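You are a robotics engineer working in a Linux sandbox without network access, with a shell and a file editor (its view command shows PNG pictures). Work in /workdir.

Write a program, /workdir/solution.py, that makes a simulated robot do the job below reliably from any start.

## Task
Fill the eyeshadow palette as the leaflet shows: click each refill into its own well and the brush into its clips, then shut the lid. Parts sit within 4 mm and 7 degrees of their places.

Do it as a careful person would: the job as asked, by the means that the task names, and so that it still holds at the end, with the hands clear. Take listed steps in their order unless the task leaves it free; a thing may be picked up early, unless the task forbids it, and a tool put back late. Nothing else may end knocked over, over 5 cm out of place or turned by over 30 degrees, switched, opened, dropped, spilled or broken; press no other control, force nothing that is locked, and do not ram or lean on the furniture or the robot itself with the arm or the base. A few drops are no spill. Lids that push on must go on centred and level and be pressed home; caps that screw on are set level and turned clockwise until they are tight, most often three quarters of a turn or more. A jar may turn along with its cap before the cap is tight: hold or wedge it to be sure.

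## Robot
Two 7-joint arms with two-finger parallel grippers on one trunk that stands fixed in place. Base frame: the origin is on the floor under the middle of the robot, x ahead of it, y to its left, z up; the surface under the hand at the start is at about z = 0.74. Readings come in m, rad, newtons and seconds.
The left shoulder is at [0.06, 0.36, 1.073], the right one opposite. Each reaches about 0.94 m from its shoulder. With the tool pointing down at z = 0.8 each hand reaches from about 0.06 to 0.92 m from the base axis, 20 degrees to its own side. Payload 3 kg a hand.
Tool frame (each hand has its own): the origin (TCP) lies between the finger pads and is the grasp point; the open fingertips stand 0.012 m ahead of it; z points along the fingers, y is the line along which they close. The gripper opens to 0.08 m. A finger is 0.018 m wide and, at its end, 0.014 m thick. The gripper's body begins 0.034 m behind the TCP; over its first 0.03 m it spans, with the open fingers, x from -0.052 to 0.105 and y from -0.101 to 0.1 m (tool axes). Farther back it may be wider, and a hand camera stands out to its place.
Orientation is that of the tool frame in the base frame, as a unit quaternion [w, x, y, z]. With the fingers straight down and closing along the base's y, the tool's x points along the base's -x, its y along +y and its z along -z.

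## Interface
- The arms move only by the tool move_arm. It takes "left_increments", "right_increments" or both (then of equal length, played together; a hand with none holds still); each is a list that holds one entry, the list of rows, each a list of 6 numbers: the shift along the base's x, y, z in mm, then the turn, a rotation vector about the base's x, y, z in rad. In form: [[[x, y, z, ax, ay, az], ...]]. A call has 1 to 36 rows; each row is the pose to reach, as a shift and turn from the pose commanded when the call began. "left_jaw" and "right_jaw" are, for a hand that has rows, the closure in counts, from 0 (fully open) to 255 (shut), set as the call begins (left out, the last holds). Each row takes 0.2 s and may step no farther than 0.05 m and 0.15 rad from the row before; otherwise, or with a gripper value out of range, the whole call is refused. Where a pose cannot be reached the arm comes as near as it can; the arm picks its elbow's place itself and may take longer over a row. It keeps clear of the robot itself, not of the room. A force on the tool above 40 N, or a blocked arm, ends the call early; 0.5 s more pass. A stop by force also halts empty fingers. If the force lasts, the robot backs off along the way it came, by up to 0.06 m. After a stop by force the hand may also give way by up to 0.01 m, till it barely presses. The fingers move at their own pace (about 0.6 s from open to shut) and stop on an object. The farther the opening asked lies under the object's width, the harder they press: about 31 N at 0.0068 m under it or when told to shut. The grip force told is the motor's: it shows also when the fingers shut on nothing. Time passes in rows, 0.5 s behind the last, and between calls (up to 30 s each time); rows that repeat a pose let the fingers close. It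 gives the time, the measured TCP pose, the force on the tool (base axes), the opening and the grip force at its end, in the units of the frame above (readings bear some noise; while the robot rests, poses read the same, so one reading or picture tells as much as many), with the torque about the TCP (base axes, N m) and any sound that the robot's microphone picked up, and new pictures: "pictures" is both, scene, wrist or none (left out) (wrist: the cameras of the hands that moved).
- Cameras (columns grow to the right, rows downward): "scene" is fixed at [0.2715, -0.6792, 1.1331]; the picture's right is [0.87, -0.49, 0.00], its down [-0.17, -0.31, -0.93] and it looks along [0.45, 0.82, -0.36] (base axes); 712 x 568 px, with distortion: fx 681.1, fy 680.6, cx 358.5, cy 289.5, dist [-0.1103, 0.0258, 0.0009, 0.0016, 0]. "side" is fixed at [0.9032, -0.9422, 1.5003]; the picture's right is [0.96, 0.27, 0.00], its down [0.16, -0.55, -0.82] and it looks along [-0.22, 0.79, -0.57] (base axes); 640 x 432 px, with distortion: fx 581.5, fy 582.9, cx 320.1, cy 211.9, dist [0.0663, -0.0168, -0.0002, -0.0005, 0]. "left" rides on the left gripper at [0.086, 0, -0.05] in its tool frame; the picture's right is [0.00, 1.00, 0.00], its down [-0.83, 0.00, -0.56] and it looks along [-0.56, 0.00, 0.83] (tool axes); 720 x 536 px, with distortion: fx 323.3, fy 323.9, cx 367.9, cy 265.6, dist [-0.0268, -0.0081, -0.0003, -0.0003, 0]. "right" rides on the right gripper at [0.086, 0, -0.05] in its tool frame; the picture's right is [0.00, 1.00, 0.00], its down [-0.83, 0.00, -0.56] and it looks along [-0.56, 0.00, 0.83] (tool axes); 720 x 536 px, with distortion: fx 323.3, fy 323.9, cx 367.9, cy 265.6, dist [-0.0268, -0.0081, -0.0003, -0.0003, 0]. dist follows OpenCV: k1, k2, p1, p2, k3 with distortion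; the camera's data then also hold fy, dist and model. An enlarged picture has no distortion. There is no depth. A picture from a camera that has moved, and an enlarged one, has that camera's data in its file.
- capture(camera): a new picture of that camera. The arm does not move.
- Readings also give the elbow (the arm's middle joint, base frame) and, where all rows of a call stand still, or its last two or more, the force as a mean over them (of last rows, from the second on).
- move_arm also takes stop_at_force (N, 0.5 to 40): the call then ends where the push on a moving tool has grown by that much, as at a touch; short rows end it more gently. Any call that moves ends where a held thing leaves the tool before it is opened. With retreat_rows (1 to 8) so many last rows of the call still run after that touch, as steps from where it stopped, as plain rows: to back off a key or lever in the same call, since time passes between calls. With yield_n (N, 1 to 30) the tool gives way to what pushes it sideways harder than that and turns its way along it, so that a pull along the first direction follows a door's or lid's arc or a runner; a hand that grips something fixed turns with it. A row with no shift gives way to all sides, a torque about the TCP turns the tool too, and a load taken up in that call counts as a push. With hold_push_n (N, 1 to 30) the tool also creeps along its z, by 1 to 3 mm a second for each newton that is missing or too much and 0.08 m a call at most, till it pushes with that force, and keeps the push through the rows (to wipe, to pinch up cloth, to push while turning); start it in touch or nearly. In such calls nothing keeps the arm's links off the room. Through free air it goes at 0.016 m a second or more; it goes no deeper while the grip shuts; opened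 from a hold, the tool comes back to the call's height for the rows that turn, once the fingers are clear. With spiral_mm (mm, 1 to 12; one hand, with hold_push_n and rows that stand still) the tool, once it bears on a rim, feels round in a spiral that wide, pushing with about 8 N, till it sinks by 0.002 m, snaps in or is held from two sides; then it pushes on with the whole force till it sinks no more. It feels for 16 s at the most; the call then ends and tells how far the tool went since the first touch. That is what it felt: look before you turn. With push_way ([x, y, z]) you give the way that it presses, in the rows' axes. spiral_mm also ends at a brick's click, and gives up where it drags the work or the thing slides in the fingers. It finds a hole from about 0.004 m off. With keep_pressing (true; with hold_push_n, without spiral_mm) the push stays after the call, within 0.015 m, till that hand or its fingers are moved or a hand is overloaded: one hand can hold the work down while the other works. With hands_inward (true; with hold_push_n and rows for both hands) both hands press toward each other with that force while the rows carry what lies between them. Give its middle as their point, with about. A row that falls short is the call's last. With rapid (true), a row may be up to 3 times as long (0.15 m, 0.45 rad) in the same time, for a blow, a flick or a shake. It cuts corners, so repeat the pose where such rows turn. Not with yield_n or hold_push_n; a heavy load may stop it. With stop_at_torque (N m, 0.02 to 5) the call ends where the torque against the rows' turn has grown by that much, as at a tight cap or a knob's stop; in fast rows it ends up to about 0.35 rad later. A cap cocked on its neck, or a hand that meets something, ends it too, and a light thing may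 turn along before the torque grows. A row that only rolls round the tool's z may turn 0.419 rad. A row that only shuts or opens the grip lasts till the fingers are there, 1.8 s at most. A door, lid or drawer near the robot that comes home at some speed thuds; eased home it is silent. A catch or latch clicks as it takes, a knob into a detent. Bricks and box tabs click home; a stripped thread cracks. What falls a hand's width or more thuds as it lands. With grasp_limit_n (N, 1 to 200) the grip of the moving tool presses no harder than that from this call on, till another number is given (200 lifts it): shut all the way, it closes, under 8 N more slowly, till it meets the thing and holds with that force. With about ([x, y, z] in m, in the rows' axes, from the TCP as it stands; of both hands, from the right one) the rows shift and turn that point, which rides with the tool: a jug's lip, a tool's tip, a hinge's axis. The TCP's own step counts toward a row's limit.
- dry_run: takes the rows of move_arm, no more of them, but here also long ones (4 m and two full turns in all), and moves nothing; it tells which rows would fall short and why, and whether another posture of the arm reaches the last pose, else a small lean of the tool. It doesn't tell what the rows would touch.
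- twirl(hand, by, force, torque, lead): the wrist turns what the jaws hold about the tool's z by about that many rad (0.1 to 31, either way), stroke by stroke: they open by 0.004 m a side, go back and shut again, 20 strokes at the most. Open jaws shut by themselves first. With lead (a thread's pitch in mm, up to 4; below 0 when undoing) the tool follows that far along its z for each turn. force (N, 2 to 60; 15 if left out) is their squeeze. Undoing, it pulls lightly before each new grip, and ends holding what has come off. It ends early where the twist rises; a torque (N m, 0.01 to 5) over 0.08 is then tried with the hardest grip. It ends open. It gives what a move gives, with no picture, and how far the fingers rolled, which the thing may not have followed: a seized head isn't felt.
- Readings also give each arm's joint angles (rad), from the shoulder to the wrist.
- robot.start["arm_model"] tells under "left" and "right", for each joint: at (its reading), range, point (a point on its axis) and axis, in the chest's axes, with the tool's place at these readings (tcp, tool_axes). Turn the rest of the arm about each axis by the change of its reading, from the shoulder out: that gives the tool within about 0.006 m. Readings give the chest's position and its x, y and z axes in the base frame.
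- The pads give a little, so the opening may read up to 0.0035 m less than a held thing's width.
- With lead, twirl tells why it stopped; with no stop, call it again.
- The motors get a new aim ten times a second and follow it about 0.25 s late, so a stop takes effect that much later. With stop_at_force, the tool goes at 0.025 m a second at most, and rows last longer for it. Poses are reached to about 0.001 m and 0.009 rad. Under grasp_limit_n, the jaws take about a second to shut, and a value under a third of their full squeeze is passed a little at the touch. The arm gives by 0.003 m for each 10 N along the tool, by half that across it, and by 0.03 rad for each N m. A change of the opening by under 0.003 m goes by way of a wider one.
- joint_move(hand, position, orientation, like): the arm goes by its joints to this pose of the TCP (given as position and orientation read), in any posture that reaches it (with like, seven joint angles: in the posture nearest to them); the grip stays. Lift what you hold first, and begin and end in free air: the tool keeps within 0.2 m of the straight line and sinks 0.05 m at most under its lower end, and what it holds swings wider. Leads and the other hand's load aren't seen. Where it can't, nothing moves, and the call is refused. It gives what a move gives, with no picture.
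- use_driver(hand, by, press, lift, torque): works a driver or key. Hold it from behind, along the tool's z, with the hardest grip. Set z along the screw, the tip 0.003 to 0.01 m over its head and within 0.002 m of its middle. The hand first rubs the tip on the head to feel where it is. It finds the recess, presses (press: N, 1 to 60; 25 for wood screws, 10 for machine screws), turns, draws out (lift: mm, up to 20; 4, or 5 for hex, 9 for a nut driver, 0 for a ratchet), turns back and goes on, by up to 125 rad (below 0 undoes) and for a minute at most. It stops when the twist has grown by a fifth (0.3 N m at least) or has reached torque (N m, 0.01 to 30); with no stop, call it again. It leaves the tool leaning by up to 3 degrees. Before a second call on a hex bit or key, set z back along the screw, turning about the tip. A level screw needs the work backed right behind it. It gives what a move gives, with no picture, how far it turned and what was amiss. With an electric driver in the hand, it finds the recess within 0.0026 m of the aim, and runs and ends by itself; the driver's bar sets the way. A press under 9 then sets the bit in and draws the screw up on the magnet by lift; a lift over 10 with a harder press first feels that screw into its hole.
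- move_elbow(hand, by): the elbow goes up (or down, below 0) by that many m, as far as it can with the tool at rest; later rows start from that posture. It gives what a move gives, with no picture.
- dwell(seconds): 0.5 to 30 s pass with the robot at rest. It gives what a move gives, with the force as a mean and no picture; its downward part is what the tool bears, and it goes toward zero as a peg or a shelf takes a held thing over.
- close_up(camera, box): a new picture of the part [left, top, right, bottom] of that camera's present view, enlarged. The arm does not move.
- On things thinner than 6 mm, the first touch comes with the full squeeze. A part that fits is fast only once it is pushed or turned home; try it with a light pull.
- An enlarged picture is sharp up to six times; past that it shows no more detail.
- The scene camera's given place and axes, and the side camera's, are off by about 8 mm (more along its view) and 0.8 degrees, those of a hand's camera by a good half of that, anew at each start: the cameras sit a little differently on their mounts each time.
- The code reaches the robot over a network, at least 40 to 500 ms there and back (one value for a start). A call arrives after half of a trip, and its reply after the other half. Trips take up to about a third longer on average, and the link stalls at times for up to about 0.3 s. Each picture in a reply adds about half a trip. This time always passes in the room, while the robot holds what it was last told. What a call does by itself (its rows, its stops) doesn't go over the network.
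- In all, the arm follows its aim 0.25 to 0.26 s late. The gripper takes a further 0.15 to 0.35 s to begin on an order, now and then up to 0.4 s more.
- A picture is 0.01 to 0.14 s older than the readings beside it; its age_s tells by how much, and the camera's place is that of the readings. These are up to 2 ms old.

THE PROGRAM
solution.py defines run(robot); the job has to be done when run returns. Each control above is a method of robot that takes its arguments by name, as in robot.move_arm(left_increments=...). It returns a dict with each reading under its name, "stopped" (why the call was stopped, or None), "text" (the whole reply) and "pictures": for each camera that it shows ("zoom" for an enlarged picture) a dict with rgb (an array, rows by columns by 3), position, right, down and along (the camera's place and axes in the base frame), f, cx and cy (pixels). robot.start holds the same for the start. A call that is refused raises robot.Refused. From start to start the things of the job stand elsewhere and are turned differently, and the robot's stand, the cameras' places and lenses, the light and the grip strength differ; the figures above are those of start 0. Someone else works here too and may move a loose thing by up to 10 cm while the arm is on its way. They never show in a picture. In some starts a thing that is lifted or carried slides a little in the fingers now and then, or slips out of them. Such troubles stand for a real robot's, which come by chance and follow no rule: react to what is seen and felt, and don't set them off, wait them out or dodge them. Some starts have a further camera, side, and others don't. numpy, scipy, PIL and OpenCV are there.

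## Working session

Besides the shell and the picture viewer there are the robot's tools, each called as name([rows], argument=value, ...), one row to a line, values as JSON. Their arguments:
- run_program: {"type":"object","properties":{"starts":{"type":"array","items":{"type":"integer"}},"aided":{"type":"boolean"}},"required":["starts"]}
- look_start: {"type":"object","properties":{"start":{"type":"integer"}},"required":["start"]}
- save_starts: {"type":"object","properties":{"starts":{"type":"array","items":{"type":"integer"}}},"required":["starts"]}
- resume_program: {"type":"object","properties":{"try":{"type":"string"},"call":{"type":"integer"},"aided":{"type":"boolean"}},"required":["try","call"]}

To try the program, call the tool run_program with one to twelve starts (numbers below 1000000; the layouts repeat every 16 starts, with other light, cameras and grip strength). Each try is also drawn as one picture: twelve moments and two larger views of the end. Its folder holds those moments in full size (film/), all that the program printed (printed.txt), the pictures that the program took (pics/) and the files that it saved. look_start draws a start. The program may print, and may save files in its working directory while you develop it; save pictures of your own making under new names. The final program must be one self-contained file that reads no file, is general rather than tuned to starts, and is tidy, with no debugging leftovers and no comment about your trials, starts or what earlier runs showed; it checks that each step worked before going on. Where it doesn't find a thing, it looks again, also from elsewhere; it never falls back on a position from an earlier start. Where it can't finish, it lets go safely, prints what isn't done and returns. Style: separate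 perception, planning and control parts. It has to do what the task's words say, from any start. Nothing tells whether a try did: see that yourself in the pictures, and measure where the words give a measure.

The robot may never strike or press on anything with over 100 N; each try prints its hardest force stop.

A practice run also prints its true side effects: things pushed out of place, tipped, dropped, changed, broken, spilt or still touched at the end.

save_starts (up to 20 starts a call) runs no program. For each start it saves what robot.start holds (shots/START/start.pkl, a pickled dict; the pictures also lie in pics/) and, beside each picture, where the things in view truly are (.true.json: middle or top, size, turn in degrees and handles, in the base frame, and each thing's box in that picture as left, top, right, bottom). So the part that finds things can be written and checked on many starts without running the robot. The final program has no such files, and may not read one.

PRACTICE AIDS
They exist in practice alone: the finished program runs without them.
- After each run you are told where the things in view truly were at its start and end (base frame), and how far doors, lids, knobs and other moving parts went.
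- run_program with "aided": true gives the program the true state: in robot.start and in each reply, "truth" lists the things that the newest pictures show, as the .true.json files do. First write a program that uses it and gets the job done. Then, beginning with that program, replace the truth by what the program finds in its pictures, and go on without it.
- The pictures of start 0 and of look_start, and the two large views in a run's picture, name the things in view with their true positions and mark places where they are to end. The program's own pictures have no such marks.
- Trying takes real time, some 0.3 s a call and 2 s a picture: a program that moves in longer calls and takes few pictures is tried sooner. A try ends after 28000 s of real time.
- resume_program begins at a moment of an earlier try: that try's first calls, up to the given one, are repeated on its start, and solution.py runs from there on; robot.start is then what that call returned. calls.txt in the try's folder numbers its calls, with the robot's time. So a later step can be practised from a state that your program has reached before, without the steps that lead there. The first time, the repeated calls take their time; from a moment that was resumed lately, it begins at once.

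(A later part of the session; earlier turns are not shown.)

```bash
cd /workdir; cat src/0_geometry.py src/3_control.py; cat dev/dbg.py; cat mk.sh
```

```text
"""Fill an eyeshadow palette as its leaflet shows: six refills, the brush, then the lid.

The parts of this file: geometry and the shapes of things, perception (pictures to poses),
planning (poses to paths), control (paths to calls of the robot) and the job itself.
"""
import copy
import itertools
from collections import namedtuple
from functools import partial

import cv2
import numpy as np
from scipy.spatial.transform import Rotation

# ======================================================================================
# Geometry.  A pose is a 4 x 4 matrix in the base frame; lengths are in m, angles in rad.
# ======================================================================================

MM = 0.001
DEG = np.pi / 180
UP = np.array([0.0, 0.0, 1.0])


def frame(position=(0, 0, 0), axes=np.eye(3)):
    pose = np.eye(4)
    pose[:3, :3], pose[:3, 3] = axes, position
    return pose


def shift(x=0.0, y=0.0, z=0.0):
    return frame((x, y, z))


def turn(x=0.0, y=0.0, z=0.0):
    return frame(axes=Rotation.from_rotvec((x, y, z)).as_matrix())


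def twist(six):
    """The pose made of a shift and a rotation vector."""
    return frame(six[:3], Rotation.from_rotvec(six[3:]).as_matrix())


def level(x, y, z, yaw):
    return shift(x, y, z) @ turn(z=yaw)


def inverse(pose):
    return frame(-pose[:3, :3].T @ pose[:3, 3], pose[:3, :3].T)


def apply(pose, points):
    return np.asarray(points, float) @ pose[:3, :3].T + pose[:3, 3]


def origin(pose):
    return pose[:3, 3].copy()


def yaw_of(pose):
    return np.arctan2(pose[1, 0], pose[0, 0])


def rotation_vector(axes):
    return Rotation.from_matrix(axes).as_rotvec()


def length(vectors):
    return np.linalg.norm(vectors, axis=-1)


def dot(a, b):
    return (a * b).sum(-1)


def unit(vectors):
    return vectors / np.maximum(length(vectors), 1e-12)[..., None]


def wrapped(angle, period=2 * np.pi):
    return (angle + period / 2) % period - period / 2


def angle_between(a, b):
    return np.arccos(np.clip(unit(a) @ unit(b), -1, 1))


Box = namedtuple("Box", "pose half")
CORNERS = np.array(list(itertools.product((-1, 1), repeat=3)), float)


def box(x, y, z, pose=np.eye(4)):
    """The box that spans these ranges (in mm) along the axes of the pose."""
    spans = np.array([x, y, z]) * MM
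    return Box(pose @ frame(spans.mean(1)), np.abs(spans[:, 1] - spans[:, 0]) / 2)


def placed(pose, boxes):
    return [Box(pose @ b.pose, b.half) for b in boxes]


def grown(boxes, by):
    return [Box(b.pose, b.half + by) for b in boxes]


def blocked(eye, points, boxes):
    """Which of the points the boxes hide from the eye."""
    hidden = np.zeros(points.shape[:-1], bool)
    for b in boxes:
        start = apply(inverse(b.pose), eye)
        rays = (points - eye) @ b.pose[:3, :3] + 1e-12
        low, high = (-b.half - start) / rays, (b.half - start) / rays
        enters, leaves = np.minimum(low, high).max(-1), np.maximum(low, high).min(-1)
        hidden |= (enters < leaves) & (enters < 1) & (leaves > 0)
    return hidden


def separation(poses_a, half_a, poses_b, half_b):
    """The gap between pairs of boxes, by separating axes; below zero where they overlap."""
    a, b = poses_a[:, :3, :3].transpose(0, 2, 1), poses_b[:, :3, :3].transpose(0, 2, 1)
    crossed = np.cross(a[:, :, None], b[:, None]).reshape(-1, 9, 3)
    axes = np.concatenate([a, b, unit(crossed + 1e-7)], 1)
    apart = np.abs(axes @ (poses_b[:, :3, 3] - poses_a[:, :3, 3])[..., None])
    extent = (np.abs(axes @ poses_a[:, :3, :3]) @ half_a[..., None]
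              + np.abs(axes @ poses_b[:, :3, :3]) @ half_b[..., None])
    return (apart - extent).max((1, 2))


# ======================================================================================
# Shapes.  The case's frame lies in the middle of its top, with x toward the hinge.
# ======================================================================================

TABLE_HEIGHT, NEAREST_WALL = 0.74, 0.57
CASE_HALF = np.array([60.0, 70.0]) * MM
CASE_HEIGHT = 14 * MM
WELL_HALF = 16.48 * MM
WELL_DEPTH = 5 * MM
WELLS = {"purple": (33, -44), "pink": (33, 0), "cream": (33, 44),      # in the leaflet's order
         "teal": (-15, -44), "brown": (-15, 0), "orange": (-15, 44)}
BRUSH, CASE, LID = "brush", "case", "lid"
PARTS = (*WELLS, BRUSH)
CLIP_LINE, CLIP_SPREAD, CLIP_TOP, CLIP_SEAT = -45 * MM, 26 * MM, 9 * MM, 7 * MM
HINGE = 61 * MM
LID_OPEN, LID_LENGTH, LID_THICKNESS = 125 * DEG, 121.5 * MM, 17.4 * MM
REFILL_HALF = np.array([16.0, 16.0, 7.0]) * MM
RING_HALF, REFILL_ROUNDING = 13.75 * MM, 1.25 * MM
BRUSH_RADIUS, HANDLE_HALF, BRUSH_HALF = 5.2 * MM, 31.8 * MM, 58 * MM
BOARD_HALF, BOARD_HEIGHT = np.array([100.0, 75.0]) * MM, 9 * MM
LEAFLET_HALF_WIDTH, LEAFLET_SLOPE, LEAFLET_LEAN = 210 * MM, 297 * MM, 27 * DEG
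FINGERTIP = 12 * MM


def seat_of(name):
    """Where a part ends, in the case's frame."""
    if name == BRUSH:
        return level(CLIP_LINE, 0, CLIP_SEAT, np.pi / 2)
    return shift(*np.array(WELLS[name]) * MM, REFILL_HALF[2] - WELL_DEPTH)


def part_box(name):
    half = np.array([BRUSH_HALF, BRUSH_RADIUS, BRUSH_RADIUS]) if name == BRUSH else REFILL_HALF
    return Box(np.eye(4), half)


def case_boxes(case):
    clips = [box((-54, -36), (side * 23, side * 29), (0, 9), case) for side in (-1, 1)]
    return [box((-60, 60), (-70, 70), (-14, 0), case)] + clips


def lid_frame(case, angle):
    """On the hinge; the lid reaches along -x, and z points out of its outer face."""
    return case @ shift(HINGE) @ turn(y=angle)


def lid_box(lid):
    return box((-LID_LENGTH / MM, 2), (-70, 70), (0, LID_THICKNESS / MM), lid)


def leaflet_face(leaflet):
    """From the middle of the leaflet's foot: z runs up its face, x into it."""
    return leaflet @ turn(y=LEAFLET_LEAN)


def leaflet_boxes(leaflet):
    return [box((0, 5), (-210, 210), (0, 297), leaflet_face(leaflet)),
            box((0, 195), (-210, 210), (0, 4), leaflet),
            box((100, 195), (-210, 210), (0, 190), leaflet)]


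def finger_boxes(opening):
    """The two fingertips and then the two shanks, in the tool's frame."""
    inner = opening / MM / 2
    tips = [box((-9, 9), (s * inner, s * (inner + 14.5)), (-7, 12)) for s in (-1, 1)]
    shanks = [box((-10.5, 10.5), (s * (inner + 5), s * (inner + 26)), (-34, -7)) for s in (-1, 1)]
    return tips + shanks


HAND_BOXES = [box((-20, 20), (-102, 102), (-60, -34)),                      # body
              box((-29, 29), (-104, 104), (-108, -60)),
              box((-53, -25), (-22, 22), (-84, -46)),                       # block
              box((-17, 17), (-15, 15), (-34, 4), shift(86 * MM, 0, -50 * MM) @ turn(y=-34 * DEG)),
              box((25, 85), (-7, 7), (-100, -66)),                          # camera and its strut
              box((-45, 45), (-90, 100), (-155, -108)),                     # last link
              box((-45, 45), (-45, 45), (-260, -155))]


# ======================================================================================
# Control.  Stances become rows of move_arm, and what comes back is checked.
# ======================================================================================

GENTLE_GRIP, FULL_GRIP = 12, 200                                                          # N
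FAST, CARRYING, SLOW, CREEPING, PRESSING = 40 * MM, 22 * MM, 6 * MM, 2 * MM, 0.5 * MM    # per row
PARKED = {"left": np.array([0.38, 0.40, 1.08, -0.15, -0.2, -0.9]),       # with the camera on the table's middle
          "right": np.array([0.38, -0.40, 1.08, 0.15, -0.2, 0.9])}
PARKED_JOINTS = [-0.2, -0.78, 0.0, 2.81, 0.0, 1.0, -0.9]


class Setback(Exception):
    """A step did not go as planned."""


class Link:
    """The robot, with its latest readings and the sounds that it has heard."""

    def __init__(self, robot):
        self.robot, self.readings, self.sounds = robot, robot.start, []

    def call(self, control, **arguments):
        try:
            reply = getattr(self.robot, control)(**arguments)
        except self.robot.Refused as refusal:
            raise Setback(f"the robot refused {control}: {refusal}") from None
        if "left_position" in reply:
            self.readings = reply
        self.sounds += [line for line in reply["text"].splitlines() if line.startswith("heard")]
        return reply

    def heard(self, *words):
        return any(word in sound for sound in self.sounds for word in words)


class Arm:
    """One arm with its gripper and camera."""

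    def __init__(self, link, hand):
        self.link, self.hand, self.camera = link, hand, Camera()
        self.whole_view = self.camera_in_tool = None
        self.stalls = 0             # the moves in a row that were blocked or fell short

    @property
    def tool(self):
        w, x, y, z = self.link.readings[self.hand + "_orientation"]
        return frame(self.link.readings[self.hand + "_position"], Rotation.from_quat([x, y, z, w]).as_matrix())

    @property
    def stance(self):
        return stances_of(self.hand, self.tool, self.joints[6] * (1 if self.hand == "left" else -1))[0]

    @property
    def joints(self):
        return self.link.readings[self.hand + "_joint angles"]

    @property
    def opening(self):
        return self.link.readings[self.hand + "_grip_width"]

    def boxes(self):
        """The fingers, the hand and the forearm."""
        forearm = Box(arm_at(self.hand, self.tool[None])[1][0], FOREARM_HALF)
        return placed(self.tool, finger_boxes(self.opening) + HAND_BOXES) + [forearm]

    def holds(self, name):
        squeezing = self.link.readings[self.hand + "_gripper_force"] > 5
        return squeezing and self.opening > 0.7 * width_of(name)

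    def play(self, tools, opening=None, **limits):
        """One call through these poses of the tool; tells why it was stopped, if it was."""
        now = self.tool
        rows = [[*(tool[:3, 3] - now[:3, 3]) / MM, *rotation_vector(tool[:3, :3] @ now[:3, :3].T)] for tool in tools]
        arguments = {self.hand + "_increments": [np.array(rows).tolist()]}
        if opening is not None:
            arguments[self.hand + "_jaw"] = round(255 * float(np.clip(1 - opening / WIDEST, 0, 1)))
        arguments.update({key: limit for key, limit in limits.items() if limit is not None})
        return self.link.call("move_arm", **arguments)["stopped"]

    def move(self, goal, pace, opening=None, stop_at_force=None):
        """Straight to a stance, piece by piece; tells whether it got there without such a touch."""
        start = self.stance
        turning = length(goal[3:] - start[3:])
        rows = 1.5 * max(length(goal[:3] - start[:3]) / pace, turning / min(0.11, 8 * pace))
        pieces = int(max(rows / 30, turning / 1.1)) + 1
        times = np.linspace(0, 1, int(rows / pieces) + 3)
        for piece in range(pieces):
            stances = start + np.outer((piece + 3 * times ** 2 - 2 * times ** 3) / pieces, goal - start)
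            stopped = self.play(tools_at(stances[1:]), opening, stop_at_force=stop_at_force)
            if stopped and "blocked" not in stopped:
                if stop_at_force:
                    return False
                raise Setback(f"the {self.hand} arm was stopped: {stopped}")
            if pace > SLOW:
                self.keep_elbow_up()
            if not stopped and 5 * MM < effort(self.stance, stances[-1]) < 30 * MM:
                self.play(tools_at(np.linspace(self.stance, stances[-1], 5)[1:]))
            if stopped or effort(self.stance, stances[-1]) > 8 * MM:
                self.stalls += 1
                self.play(tools_at(np.linspace(self.stance, stances[0], 2 + len(stances))[1:]))
                raise Setback(f"the {self.hand} arm " + ("was blocked" if stopped else "fell short"))
        self.stalls = 0
        return True

    def keep_elbow_up(self):
        """Brings the elbow back into the upright plane that the plans assume, once it has drifted out."""
        near_wall = self.link.readings[self.hand + "_elbow"][1] > NEAREST_WALL - 0.15
        if abs(np.sin(self.joints[1]) * np.sin(self.joints[2])) > (0.15 if near_wall else 0.3):
            self.link.call("move_elbow", hand=self.hand, by=0.3)

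    def unwind(self):
        """Goes by its joints to the parked stance, in a plain posture; a low hand first rises as far as it can."""
        if self.stance[2] < 0.95:
            self.play([shift(z=height) @ self.tool for height in np.linspace(0.02, 0.18, 12)])
        x, y, z, w = Rotation.from_matrix(tools_at(PARKED[self.hand])[0, :3, :3]).as_quat().tolist()
        self.link.call("joint_move", hand=self.hand, position=PARKED[self.hand][:3].tolist(),
                       orientation=[w, x, y, z], like=PARKED_JOINTS)
        self.stalls = 0

    def set_fingers(self, opening, **limits):
        self.play([self.tool] * 2, opening, **limits)

    def press(self, direction, travel, force):
        """Creeps along a direction until it meets this force; tells whether it did."""
        steps = np.arange(1, min(int(travel / PRESSING), 36) + 1) * PRESSING
        return bool(self.play([shift(*direction * step) @ self.tool for step in steps], stop_at_force=force))

    def drag(self, change):
        """Sets the fingertips lightly on what is under them and changes the stance by so much, piece by
        piece; it ends early where they slip off."""
        self.press(-UP, 0.008, 2)
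        height = self.stance[2]
        pieces = int(length(change[:3]) / (25 * MM)) + 1
        for _ in range(pieces):
            stances = self.stance + np.outer(np.r_[0, np.linspace(0, 1, 9)] / pieces, change)
            self.play(tools_at(stances), hold_push_n=3, push_way=[0, 0, -1])
            if self.stance[2] < height - 3 * MM:
                break

    def view_of(self, picture, allowance):
        boxes = grown(finger_boxes(self.opening) + HAND_BOXES[:1], allowance)
        return View(picture, self.camera, placed(self.tool, boxes))

    def look(self):
        self.whole_view = self.view_of(self.link.call("capture", camera=self.hand)["pictures"][self.hand], 5 * MM)
        self.camera_in_tool = inverse(self.tool) @ self.whole_view.told
        return self.whole_view

    def look_at(self, point, radius):
        """An enlarged picture of what lies within a radius of a point."""
        if self.whole_view is None:
            self.look()
        seen = apply(inverse(self.tool @ self.camera_in_tool @ self.camera.mount), point)
        size = np.array(self.whole_view.raw.shape[1::-1])
        half = size / 2 * np.clip(2 * radius * self.whole_view.lens[0, 0] / max(seen[2], 0.02) / size[1], 1 / 6, 0.95)
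        middle = np.clip(self.whole_view.pixels(seen), half, size - half)
        part = [int(value) for value in (*(middle - half), *(middle + half))]
        return self.view_of(self.link.call("close_up", camera=self.hand, box=part)["pictures"]["zoom"], MM)


# ---- development hooks
import pickle, traceback
np.set_printoptions(precision=2, suppress=True, linewidth=170)
DBG = dict(n=0, job=None, truth={})
import builtins
import sys
def print(*a):
    if sys.exc_info()[0] not in (None, Setback) and not str(a[0]).startswith('hook'): a = (*a, traceback.format_exc())
    with open('log.txt', 'a') as f: builtins.print(*a, file=f)
    if str(a[0]).startswith(('not done', 'the palette')): builtins.print(*a)
def _wrap(cls, name, after=None, before=None):
    orig = getattr(cls, name)
    def f(self, *a, **k):
        try: before and before(self, *a, **k)
        except Exception as e: print('hook', name, repr(e))
        r = orig(self, *a, **k)
        try: after and after(self, r, *a, **k)
        except Exception as e: print('hook', name, repr(e))
        return r
    setattr(cls, name, f)
def _call(link, reply, control, **k):
    DBG['n'] += 1
    for t in reply.get('truth') or []: DBG['truth'][t['name'].replace(' eyeshadow refill', '').replace('eyeshadow ', '')] = t
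    extra = [l for l in reply['text'].split('\n') if l.startswith('heard') or control != 'move_elbow' and ('short' in l or 'note' in l)]
    if reply.get('stopped') and 'as much as was asked' not in reply['stopped'] or extra: print('   call', DBG['n'], control, str(reply.get('stopped'))[:100].replace('the force on the tool changed by as much as was asked','F'), [e[:100] for e in extra])
    for h in HANDS:
        q = link.readings[h + '_joint angles']
        if (h + '_increments' in k or k.get('hand') == h) and (abs(np.sin(q[1]) * np.sin(q[2])) > .4 or q[5] < .1 or link.readings[h + '_elbow'][1] > .46): print('   twist', DBG['n'], control[5:], h, np.array(q), np.array(link.readings[h + '_position']), np.array(link.readings[h + '_elbow']))
    for cam, pic in (reply.get('pictures') or {}).items():
        j = DBG['job']; w = j.world
        info = {k2: v for k2, v in pic.items() if k2 != 'rgb'}; info['png'] = cv2.imencode('.png', pic['rgb'])[1]
        pickle.dump(dict(pic=info, hand=k['camera'], reading={a: b for a, b in link.readings.items() if a not in ('pictures', 'arm_model')}, truth=dict(DBG['truth']),
                         cams={h: (a.camera.mount, a.camera.white) for h, a in j.arms.items()}, held=j.held,
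                         world=dict(table=w.table, wall=w.wall, case=w.case, leaflet=w.leaflet, boards=[tuple(b) for b in w.boards], loose=dict(w.loose), seated=list(w.seated))),
                    open(f"v{DBG['n']:03d}.pkl", 'wb'))
_wrap(Link, 'call', _call)
def _init(self, r, *a): DBG['job'] = self
_wrap(Job, '__init__', _init)
def _p(T): return 'None' if T is None else f"{(origin(T)*1000).round(1)} tilt {np.degrees(angle_between(T[:3,2],UP)):.1f} yaw {np.degrees(yaw_of(T)):.0f}"
_wrap(Job, 'examine', lambda s, r, n, spots, *a, **k: print(' examine', DBG['n'], n, len(spots), _p(s.world.loose.get(n)), DBG['truth'].get(n, {}).get('centre', '')))
_wrap(Job, 'calibrate_cameras', lambda s, r: print(' calib', _p(s.world.case), round(s.world.wall, 2), [(a.camera.mount[:3, 3] * 1000).round(1) for a in s.arms.values()]))
def _g(grip): g = inverse(grip); return f"grip{(grip[:3,3]*1000).round(1)} p{np.degrees(np.arcsin(-g[0,2] if abs(g[0,0])>abs(g[1,0]) else -g[1,2])):.1f}"
_wrap(Job, 'pick', lambda s, r, n, o: print('  held w', s.arm.opening, _p(s.world.loose[n])), lambda s, n, o: print(' pick', DBG['n'], n, o.hand, _g(o.grip), o.stance, round(o.cost, 2)))
def _aim(s, o, n, near):
    miss = inverse(tools_at(o.stance)[0] @ o.grip) @ s.arm.tool @ o.grip
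    print('  aim', DBG['n'], _g(o.grip), 'miss', (miss[:3, 3] * 1000).round(2), np.degrees(rotation_vector(miss[:3, :3])).round(1), 'drop', round(((tools_at(o.stance)[0] @ o.grip)[2, 3] - s.world.seat(n)[2, 3]) * 1000, 1))
_wrap(Job, 'aim_at_seat', _aim)
_wrap(Job, 'click_home', None, lambda s, n: print('  before press', (offset_from_seat(s.world, n)[0] * 1000).round(2), round(offset_from_seat(s.world, n)[1] * 57.3, 1)))
_wrap(Arm, 'press', lambda s, r, *a: print('  press', r, s.stance[2].round(4), s.link.readings[s.hand + '_force']))
_wrap(Job, 'lay_down', None, lambda s, o: print(' lay', DBG['n'], len(o)))
_wrap(Job, 'shove', lambda s, r, n, p: print('  shoved to', DBG['n'], _p(s.world.loose[n])), lambda s, n, p: print(' shove', DBG['n'], n, _p(s.world.loose[n]), *p))
_wrap(Arm, 'drag', lambda s, r, c: print('  dragged', c * 1000, s.stance * 1000, s.link.readings[s.hand + '_force'], s.link.readings['text'][:120].replace('\n', ' ')))
_wrap(Job, 'check_case', lambda s, r, n: print(' case', DBG['n'], _p(s.world.case), DBG['truth'].get('palette case', {}).get('centre')))
_wrap(Arm, 'unwind', lambda s, r: abs(s.joints[2]) > .15 and print('   untwisted', s.hand, np.array(s.joints)), lambda s: s.stalls and print('   UNWIND', s.hand, np.array(s.joints)))
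_wrap(Job, 'begin_stroke', lambda s, r, *a: print(' stroke', DBG['n'], r.hand, round(r.cost, 2), r.stances[0], r.stances[-1]))
_wrap(Job, 'sweep', lambda s, r, *a: print('  swept', DBG['n'], s.arm.stance * 1000, s.link.readings[s.busy + '_force'], s.arm.opening, s.link.readings[s.busy + '_gripper_force']))
_wrap(Job, 'descend', lambda s, r, st: r or print('   met', (s.arm.stance - st) * 1000, s.link.readings[s.busy + '_force'], s.link.readings[s.busy + '_torque']))
_chm = case_has_moved
def case_has_moved(view, case, filled, screens):
    r = _chm(view, case, filled, screens)
    print('  watch', DBG['n'], sum(len(e.points) for e in case_edges(view, case, filled, screens)), round(fit_case([view], case, filled, screens)[1], 2), r)
    return r
_run = run
def run(robot):
    try: _run(robot)
    except Exception: print('CRASH', traceback.format_exc()); builtins.print('crashed')
cat src/[0-9]_*.py > build.py
[ "$1" = s ] && cp build.py solution.py
[ "$1" = d ] && cat build.py dev/dbg.py > solution.py
true
```

```bash
cd /workdir; sed -n 1,380p src/1_perception.py
```

```text
# ======================================================================================
# Perception.  A thing is first spotted in views of the table warped as if seen from
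# above; then its edges are fitted in enlarged pictures.
# ======================================================================================

# A tint is log(red / green), log(blue / green), log(green), against the white of the case.
TINTS = {"purple": (0.24, 0.59, -1.1), "pink": (0.545, 0.23, -0.65), "cream": (0.025, -0.205, -0.3),
         "teal": (-0.93, 0.0, -0.6), "brown": (0.345, -0.275, -1.3), "orange": (0.54, -0.71, -0.9),
         "mat": (0.0, -0.01, -0.75)}
MAP_STEP = 2 * MM
MAP_X, MAP_Y = np.arange(0.33, 1.05, MAP_STEP), np.arange(-0.58, 0.68, MAP_STEP)

Edges = namedtuple("Edges", "points along outward response weight", defaults=[1.0])


class Camera:
    """What has been learnt of a hand's camera: how it sits on its mount, and its colour cast."""

    def __init__(self):
        self.mount = np.eye(4)
        self.white = np.zeros(3, np.float32)


class View:
    """A picture without distortion, with its camera and the boxes of the hand in front of it."""

    def __init__(self, picture, camera, hand_boxes):
        self.lens = np.array([[picture["f"], 0, picture["cx"]],
                              [0, picture.get("fy", picture["f"]), picture["cy"]], [0, 0, 1]])
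        rgb = np.asarray(picture["rgb"])
        if picture.get("dist") is not None:
            rgb = cv2.undistort(rgb, self.lens, np.asarray(picture["dist"], float))
        logs = np.log(cv2.GaussianBlur(rgb.astype(np.float32), (0, 0), 0.7) + 3)
        self.raw = np.dstack([logs[..., 0] - logs[..., 1], logs[..., 2] - logs[..., 1], logs[..., 1]])
        axes = np.array([picture["right"], picture["down"], picture["along"]]).T
        self.told = frame(picture["position"], Rotation.from_matrix(axes).as_matrix())
        self.camera, self.hand_boxes = camera, hand_boxes

    @property
    def pose(self):
        return self.told @ self.camera.mount

    @property
    def tints(self):
        return self.raw - self.camera.white

    def pixels(self, points_in_camera):
        scaled = points_in_camera @ self.lens.T
        return scaled[..., :2] / np.maximum(scaled[..., 2:], 1e-6)

    def project(self, points):
        return self.pixels(apply(inverse(self.pose), points))

    def pixels_per_metre(self, point):
        return self.lens[0, 0] / max(apply(inverse(self.pose), point)[2], 0.02)

    def covers(self, points):
        pixels = self.project(points)
        return ((pixels > 3) & (pixels < np.array(self.raw.shape[1::-1]) - 4)).all(-1)

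    def shows(self, points, screens=()):
        return self.covers(points) & ~blocked(origin(self.pose), points, [*self.hand_boxes, *screens])

    def tints_at(self, points, screens=()):
        """The tints at a grid of points; NaN where the view does not show them."""
        values = sample(self.tints, self.project(points))
        values[~self.shows(points, screens)] = np.nan
        return values


def sample(image, pixels):
    grid = pixels.astype(np.float32).reshape(-1, pixels.shape[-2], 2)
    values = cv2.remap(image, grid, None, cv2.INTER_LINEAR, borderMode=cv2.BORDER_REPLICATE)
    return values.reshape(pixels.shape[:-1] + image.shape[2:])


def tint_distance(tints, name):
    """How many usual spreads the tints lie from a thing's own."""
    own = np.array(TINTS[name], np.float32)
    spread = (np.array([0.03, 0.05, 0.45]) + np.array([0.09, 0.13, 0]) * np.abs(own)).astype(np.float32)
    return length((tints - own) / spread)


def likeness(tints, name):
    return np.exp(-0.5 * tint_distance(tints, name) ** 2)


def brightness(tints):
    return tints[..., 2]


def whiteness(tints):
    return 2 * tints[..., 1] - tints[..., 0] + tints[..., 2]


def warmth(tints):
    return tints[..., 0] - tints[..., 1]


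def grid_on(pose, half, count=9):
    x, y = np.meshgrid(*(np.linspace(-h, h, count) for h in half[:2]))
    return apply(pose, np.dstack([x, y, 0 * x]))


# ---- spotting ------------------------------------------------------------------------

class Overview:
    """Views of the table warped onto a level plane at about the height of the things on it."""

    def __init__(self, views, table, screens=()):
        self.views, self.table, self.screens = views, table, screens
        x, y = np.meshgrid(MAP_X, MAP_Y)
        points = np.dstack([x, y, np.full_like(x, table + 0.011)])
        self.layers = np.array([view.tints_at(points, screens) for view in views])

    def map(self, feature):
        """A feature of the tints, averaged over the views that show each place."""
        layers = feature(self.layers)
        shown = np.isfinite(layers).sum(0)
        merged = np.nansum(layers, 0) / np.maximum(shown, 1)
        merged[shown == 0] = np.median(merged[shown > 0])
        return merged.astype(np.float32)


def stencil(pattern, yaw, radius):
    """A pattern, given as a function of a thing's own x and y in mm, as a turned kernel."""
    steps = np.arange(-int(radius / MAP_STEP), int(radius / MAP_STEP) + 1) * MAP_STEP / MM
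    x, y = np.meshgrid(steps, steps)
    cos, sin = np.cos(yaw), np.sin(yaw)
    return np.asarray(pattern(cos * x + sin * y, cos * y - sin * x), np.float32)


def mean_under(image, pattern, yaw, radius):
    kernel = stencil(pattern, yaw, radius)
    return cv2.filter2D(image, -1, kernel / kernel.sum(), borderType=cv2.BORDER_REPLICATE)


def within(x, y, half_x, half_y):
    return (np.abs(x) < half_x) & (np.abs(y) < half_y)


def best_spots(score_at, yaws, height, count, apart, least):
    """The poses with the highest scores, given a map of scores for each yaw."""
    best = np.full((len(MAP_Y), len(MAP_X)), -np.inf)
    best_yaw = np.zeros_like(best)
    for yaw in yaws:
        score = score_at(yaw)
        best_yaw[score > best] = yaw
        best = np.maximum(best, score)
    spots = []
    while len(spots) < count and best.max() > least:
        row, column = np.unravel_index(best.argmax(), best.shape)
        spots.append(level(MAP_X[column], MAP_Y[row], height, best_yaw[row, column]))
        best[np.hypot(MAP_X - MAP_X[column], (MAP_Y - MAP_Y[row])[:, None]) < apart] = -np.inf
    return spots


def plate_contrast(image, yaw, half_x, half_y):
    """How much a rectangle stands out from its surroundings, mostly on its weakest side."""
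    radius = np.hypot(half_x + 12, half_y + 12) * MM
    steps = []
    for sign in (-1, 1):
        for side in (lambda x, y, at: within(sign * x - half_x - at, y, 4, half_y),
                     lambda x, y, at: within(x, sign * y - half_y - at, half_x, 4)):
            inner = stencil(lambda x, y: side(x, y, -5), yaw, radius)
            outer = stencil(lambda x, y: side(x, y, 5), yaw, radius)
            steps.append(cv2.filter2D(image, -1, inner / inner.sum() - outer / outer.sum()))
    return 0.7 * np.min(steps, 0) + 0.3 * np.mean(steps, 0)


def spot_case(overview):
    """Likely poses of the case, each of which may still be half a turn off."""
    image = overview.map(whiteness)
    return best_spots(lambda yaw: plate_contrast(image, yaw, *CASE_HALF / MM),
                      np.arange(0, 180, 5) * DEG, overview.table + CASE_HEIGHT, 3, 0.06, 0.1)


def spot_refill(overview, name):
    image = overview.map(lambda tints: likeness(tints, name))
    inner = mean_under(image, lambda x, y: np.hypot(x, y) < 13, 0, 0.04)
    around = mean_under(image, lambda x, y: np.abs(np.hypot(x, y) - 34) < 5, 0, 0.04)
    return best_spots(lambda _: inner - 1.5 * around, [0], overview.table + 0.01, 3, 0.04, 0.08)


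def spot_brush(overview):
    """Likely poses of the brush: a dark bar with copper at both ends."""
    light = overview.map(brightness)
    red = overview.map(lambda tints: np.clip(tints[..., 0], 0, 0.35))

    def score_at(yaw):
        def mean(image, x0, y0, half_x):
            return mean_under(image, lambda x, y: within(x - x0, y - y0, half_x, 3), yaw, 0.05)
        flanks = np.minimum(mean(light, 0, -12, 30), mean(light, 0, 12, 30))
        ends = np.minimum(mean(red, -40, 0, 7), mean(red, 40, 0, 7))
        return np.minimum(flanks - mean(light, 0, 0, 30), 4 * (ends - mean(red, 0, 0, 26)))

    return best_spots(score_at, np.arange(0, 180, 6) * DEG, overview.table + 0.01, 3, 0.05, 0.1)


# ---- fitting edges -------------------------------------------------------------------

def step_in(feature, inside):
    """The response to an edge inside which a feature is higher (inside = 1) or lower (-1)."""
    def response(profiles, _):
        values = np.exp(feature(profiles))
        return inside * (np.roll(values, 2, 1) - np.roll(values, -2, 1)) / values.mean(1, keepdims=True)
    return response


def any_step(profiles, steps_per_mm):
    """The response to an edge between any two tints."""
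    reach = int(0.3 * steps_per_mm) + 1
    return length((np.roll(profiles, reach, 1) - np.roll(profiles, -reach, 1)) * [1, 1, 0.5])


def line_on(own):
    """The response to the first thin line of another colour, going outward over a ground of this tint."""
    def response(profiles, steps_per_mm):
        hue, other = length((profiles - own)[..., :2]), length((profiles - own) * [1, 1, 0.25])
        lines = cv2.morphologyEx(other, cv2.MORPH_TOPHAT, np.ones((1, int(1.6 * steps_per_mm) | 1), np.uint8))
        lines = cv2.GaussianBlur(lines, (31, 1), 0.15 * steps_per_mm)
        inward = range(int(1.1 * steps_per_mm) + 1, int(2.4 * steps_per_mm) + 2)
        ground = np.mean([np.roll(hue, k, 1) for k in inward], 0) / (0.2 * length(own[:2]) + 0.02)
        earlier = np.max([np.roll(lines, k, 1) for k in inward], 0) / 0.02
        return cv2.GaussianBlur(0.17 * lines / (lines + 0.05) / (1 + ground ** 4 + earlier ** 4), (31, 1), 0.25 * steps_per_mm)
    return response


def border_of(own):
    """The response to the border of a patch of this tint against any other colour."""
    def response(profiles, steps_per_mm):
        rgb = np.exp(profiles[..., 2:] + profiles * [1, 1, 0])
        steps = (np.roll(rgb, 2, 1) - np.roll(rgb, -2, 1)) / rgb.mean((1, 2), keepdims=True)
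        other = length((profiles - own) * [1, 1, 0.08])
        near = range(2, int(steps_per_mm) + 3)
        inside, outside = (np.min([np.roll(other, side * k, 1) for k in near], 0) for side in (1, -1))
        return length(steps - 0.7 * steps.mean(2, keepdims=True)) * np.clip(outside / (inside + 0.02) - 1, 0, 1)
    return response


def rectangle_edges(pose, half, response, count=9, share=0.8):
    outward = np.repeat([[1, 0, 0], [0, 1, 0], [-1, 0, 0], [0, -1, 0]], count, 0)
    along = np.cross(UP, outward)
    offsets = np.tile(np.linspace(-share, share, count), 4)[:, None]
    points = (outward + along * offsets) * np.array([half[0], half[1], 0])
    return placed_edges(pose, Edges(points, along, outward, response))


def some_edges(edges, keep):
    return edges._replace(points=edges.points[keep], along=edges.along[keep], outward=edges.outward[keep])


def placed_edges(pose, edges):
    axes = pose[:3, :3].T
    return edges._replace(points=apply(pose, edges.points), along=edges.along @ axes, outward=edges.outward @ axes)


def shown_edges(edges, view, pose, screens=()):
    return some_edges(edges, view.shows(apply(pose, edges.points), screens))


def find_marks(view, tints, in_camera, edges, reach):
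    """Looks across each edge for its place in the picture: the model's points, the pixels found,
    the direction across the edge in weighted m per pixel, and whether there was a clear edge."""
    points = apply(in_camera, edges.points)
    pixels = view.pixels(points)
    along = unit(view.pixels(apply(in_camera, edges.points + edges.along * 1e-4)) - pixels)
    across = along[:, ::-1] * [1, -1]
    outward = view.pixels(apply(in_camera, edges.points + edges.outward * 1e-4)) - pixels
    across *= np.where((across * outward).sum(1) < 0, -1, 1)[:, None]
    scale = view.lens[0, 0] / np.maximum(points[:, 2], 0.02)
    step = max(0.1 * MM, 0.6 / scale.mean())
    margin = int(2.4 * MM / step) + 4
    offsets = np.arange(-int(reach / step) - margin, int(reach / step) + margin + 1) * step
    line = pixels[:, None] + (across * scale[:, None])[:, None] * offsets[:, None]
    profiles = np.mean([sample(tints, line + (along * scale[:, None] * side * 3 * step)[:, None])
                        for side in range(-4, 5)], 0)
    response = edges.response(profiles, MM / step)[:, margin - 1:1 - margin]
    offsets = offsets[margin - 1:1 - margin]
    best = (response * (1 - 0.4 * (offsets / reach) ** 2))[:, 1:-1].argmax(1) + 1
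    before, peak, after = (response[np.arange(len(best)), best + k] for k in (-1, 0, 1))
    fine = np.clip(0.5 * (before - after) / np.minimum(before - 2 * peak + after, -1e-9), -1, 1)
    found = pixels + across * (scale * (offsets[best] + fine * step))[:, None]
    return edges.points, found, edges.weight * across / scale[:, None], peak > 0.035


def count_found(view, pose, edges):
    """How many points of the edges a view shows just where they should be."""
    if not len(edges.points):
        return 0
    points, found, across, clear = find_marks(view, view.tints, inverse(view.pose) @ pose, edges, MM)
    return (clear & (np.abs(((view.project(apply(pose, points)) - found) * across).sum(1)) < 0.23 * MM)).sum()


def fit_edges(views, in_camera, edges_in, spread, reaches, tolerance=0.3 * MM):
    """Finds the numbers x, each about 0 within its spread, for which a thing at in_camera(x, view)
    has the edges_in(x, view) where the views show them.  Also gives the share that agrees."""
    x, spread, agreeing = np.zeros(len(spread)), np.array(spread, float), 0.0
    tints = [view.tints for view in views]

    def misses(numbers):
        return np.concatenate([((view.pixels(apply(in_camera(numbers, view), points)) - found) * across).sum(1)
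                               for view, (points, found, across, _) in marks])

    for reach in reaches:
        marks = [(view, find_marks(view, image, in_camera(x, view), edges, reach))
                 for view, image in zip(views, tints) for edges in edges_in(x, view) if len(edges.points)]
        if not marks:
            return x, 0.0
        clear = np.concatenate([mark[3] for _, mark in marks])
        for softness in (reach, reach / 3, reach / 6):
            miss = misses(x)
            slope = np.array([misses(x + nudge) - miss for nudge in np.eye(len(x)) * 1e-6]).T / 1e-6
            weights = clear / (1 + (miss / softness) ** 2) ** 2 / max(tolerance, reach / 4) ** 2
            x = x - np.linalg.solve((slope.T * weights) @ slope + np.diag(spread ** -2),
                                    (slope.T * weights) @ miss + x / spread ** 2)
        agreeing = (clear & (np.abs(misses(x)) < tolerance)).sum() / max(len(clear), 12)
    return x, agreeing


def fit_pose(views, guess, edges_at, spread, reaches, tolerance=0.3 * MM):
    """fit_edges for a pose near a guess; the spread is in mm and degrees, in the thing's own axes."""
    x, agreeing = fit_edges(views, lambda x, view: inverse(view.pose) @ guess @ twist(x),
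                            lambda x, view: edges_at(view, guess @ twist(x)),
                            np.array(spread) * np.repeat([MM, DEG], 3), np.array(reaches) * MM, tolerance)
    return guess @ twist(x), agreeing


# ---- the refills ---------------------------------------------------------------------

RING_MARKS = 9


def ring_edges(eye, own):
    """The silver ring on a refill's top, but for a side that merges with the outline from this eye."""
    ring = rectangle_edges(shift(z=REFILL_HALF[2]), [RING_HALF] * 2, line_on(own), RING_MARKS, 0.85)
    sight = eye - ring.points
    return some_edges(ring, (sight[:, 2] > 0.01) & (sight[:, 2] > -0.8 * (sight * ring.outward).sum(1)))


def outline_edges(eye, response, weight=1.0):
    """The outline of a refill, a box with rounded edges, from an eye in its frame."""
    core, axes, marks = REFILL_HALF - REFILL_ROUNDING, np.eye(3), []
    for (i, j, k), a, b in itertools.product(((0, 1, 2), (1, 2, 0), (2, 0, 1)), (-1, 1), (-1, 1)):
        if (a * eye[j] > core[j]) != (b * eye[k] > core[k]):
            middle = a * core[j] * axes[j] + b * core[k] * axes[k]
            outward = unit(np.cross(axes[i], eye - middle))
            outward *= np.sign(outward @ middle)
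            marks += [(middle + REFILL_ROUNDING * outward + share * core[i] * axes[i], axes[i], outward)
                      for share in np.linspace(-0.8, 0.8, 2 if i == 2 else 4)]
    return Edges(*np.array(marks).transpose(1, 0, 2), response, weight)


def corners_of(outline):
    """The four corners of an outline that is about a quadrilateral, clockwise in the picture."""
    first = outline[length(outline - outline.mean(0)).argmax()]
    third = outline[length(outline - first).argmax()]
    aside = (outline - first) @ ((third - first)[::-1] * [1, -1])
    return np.array([first, outline[aside.argmax()], third, outline[aside.argmin()]], float)


def roughness_of(tints, kernel):
    return length(cv2.morphologyEx(tints, cv2.MORPH_GRADIENT, kernel) * [1, 1, 0.5])


def faces_near(view, name, point, roughest):
    """The corners of the smooth patches of a refill's colour, the nearest to a point first."""
    per_mm = view.pixels_per_metre(point) * MM
    tints = cv2.GaussianBlur(view.tints, (0, 0), 0.2 * per_mm)
    disc = cv2.getStructuringElement(cv2.MORPH_ELLIPSE, (int(1.2 * per_mm) | 1,) * 2)
    mask = ((tint_distance(tints, name) < 4) & (roughness_of(tints, disc) < roughest)).astype(np.uint8)
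    mask = cv2.morphologyEx(mask, cv2.MORPH_OPEN, disc, iterations=2)
    patches = [corners_of(outline[:, 0]) for outline in cv2.findContours(mask, cv2.RETR_LIST, cv2.CHAIN_APPROX_NONE)[0]
               if 11 < np.sqrt(cv2.contourArea(outline)) / per_mm < 36]
    return sorted(patches, key=lambda corners: length(corners.mean(0) - view.project(point)))[:3]


def poses_from_face(view, corners, face, half):
```

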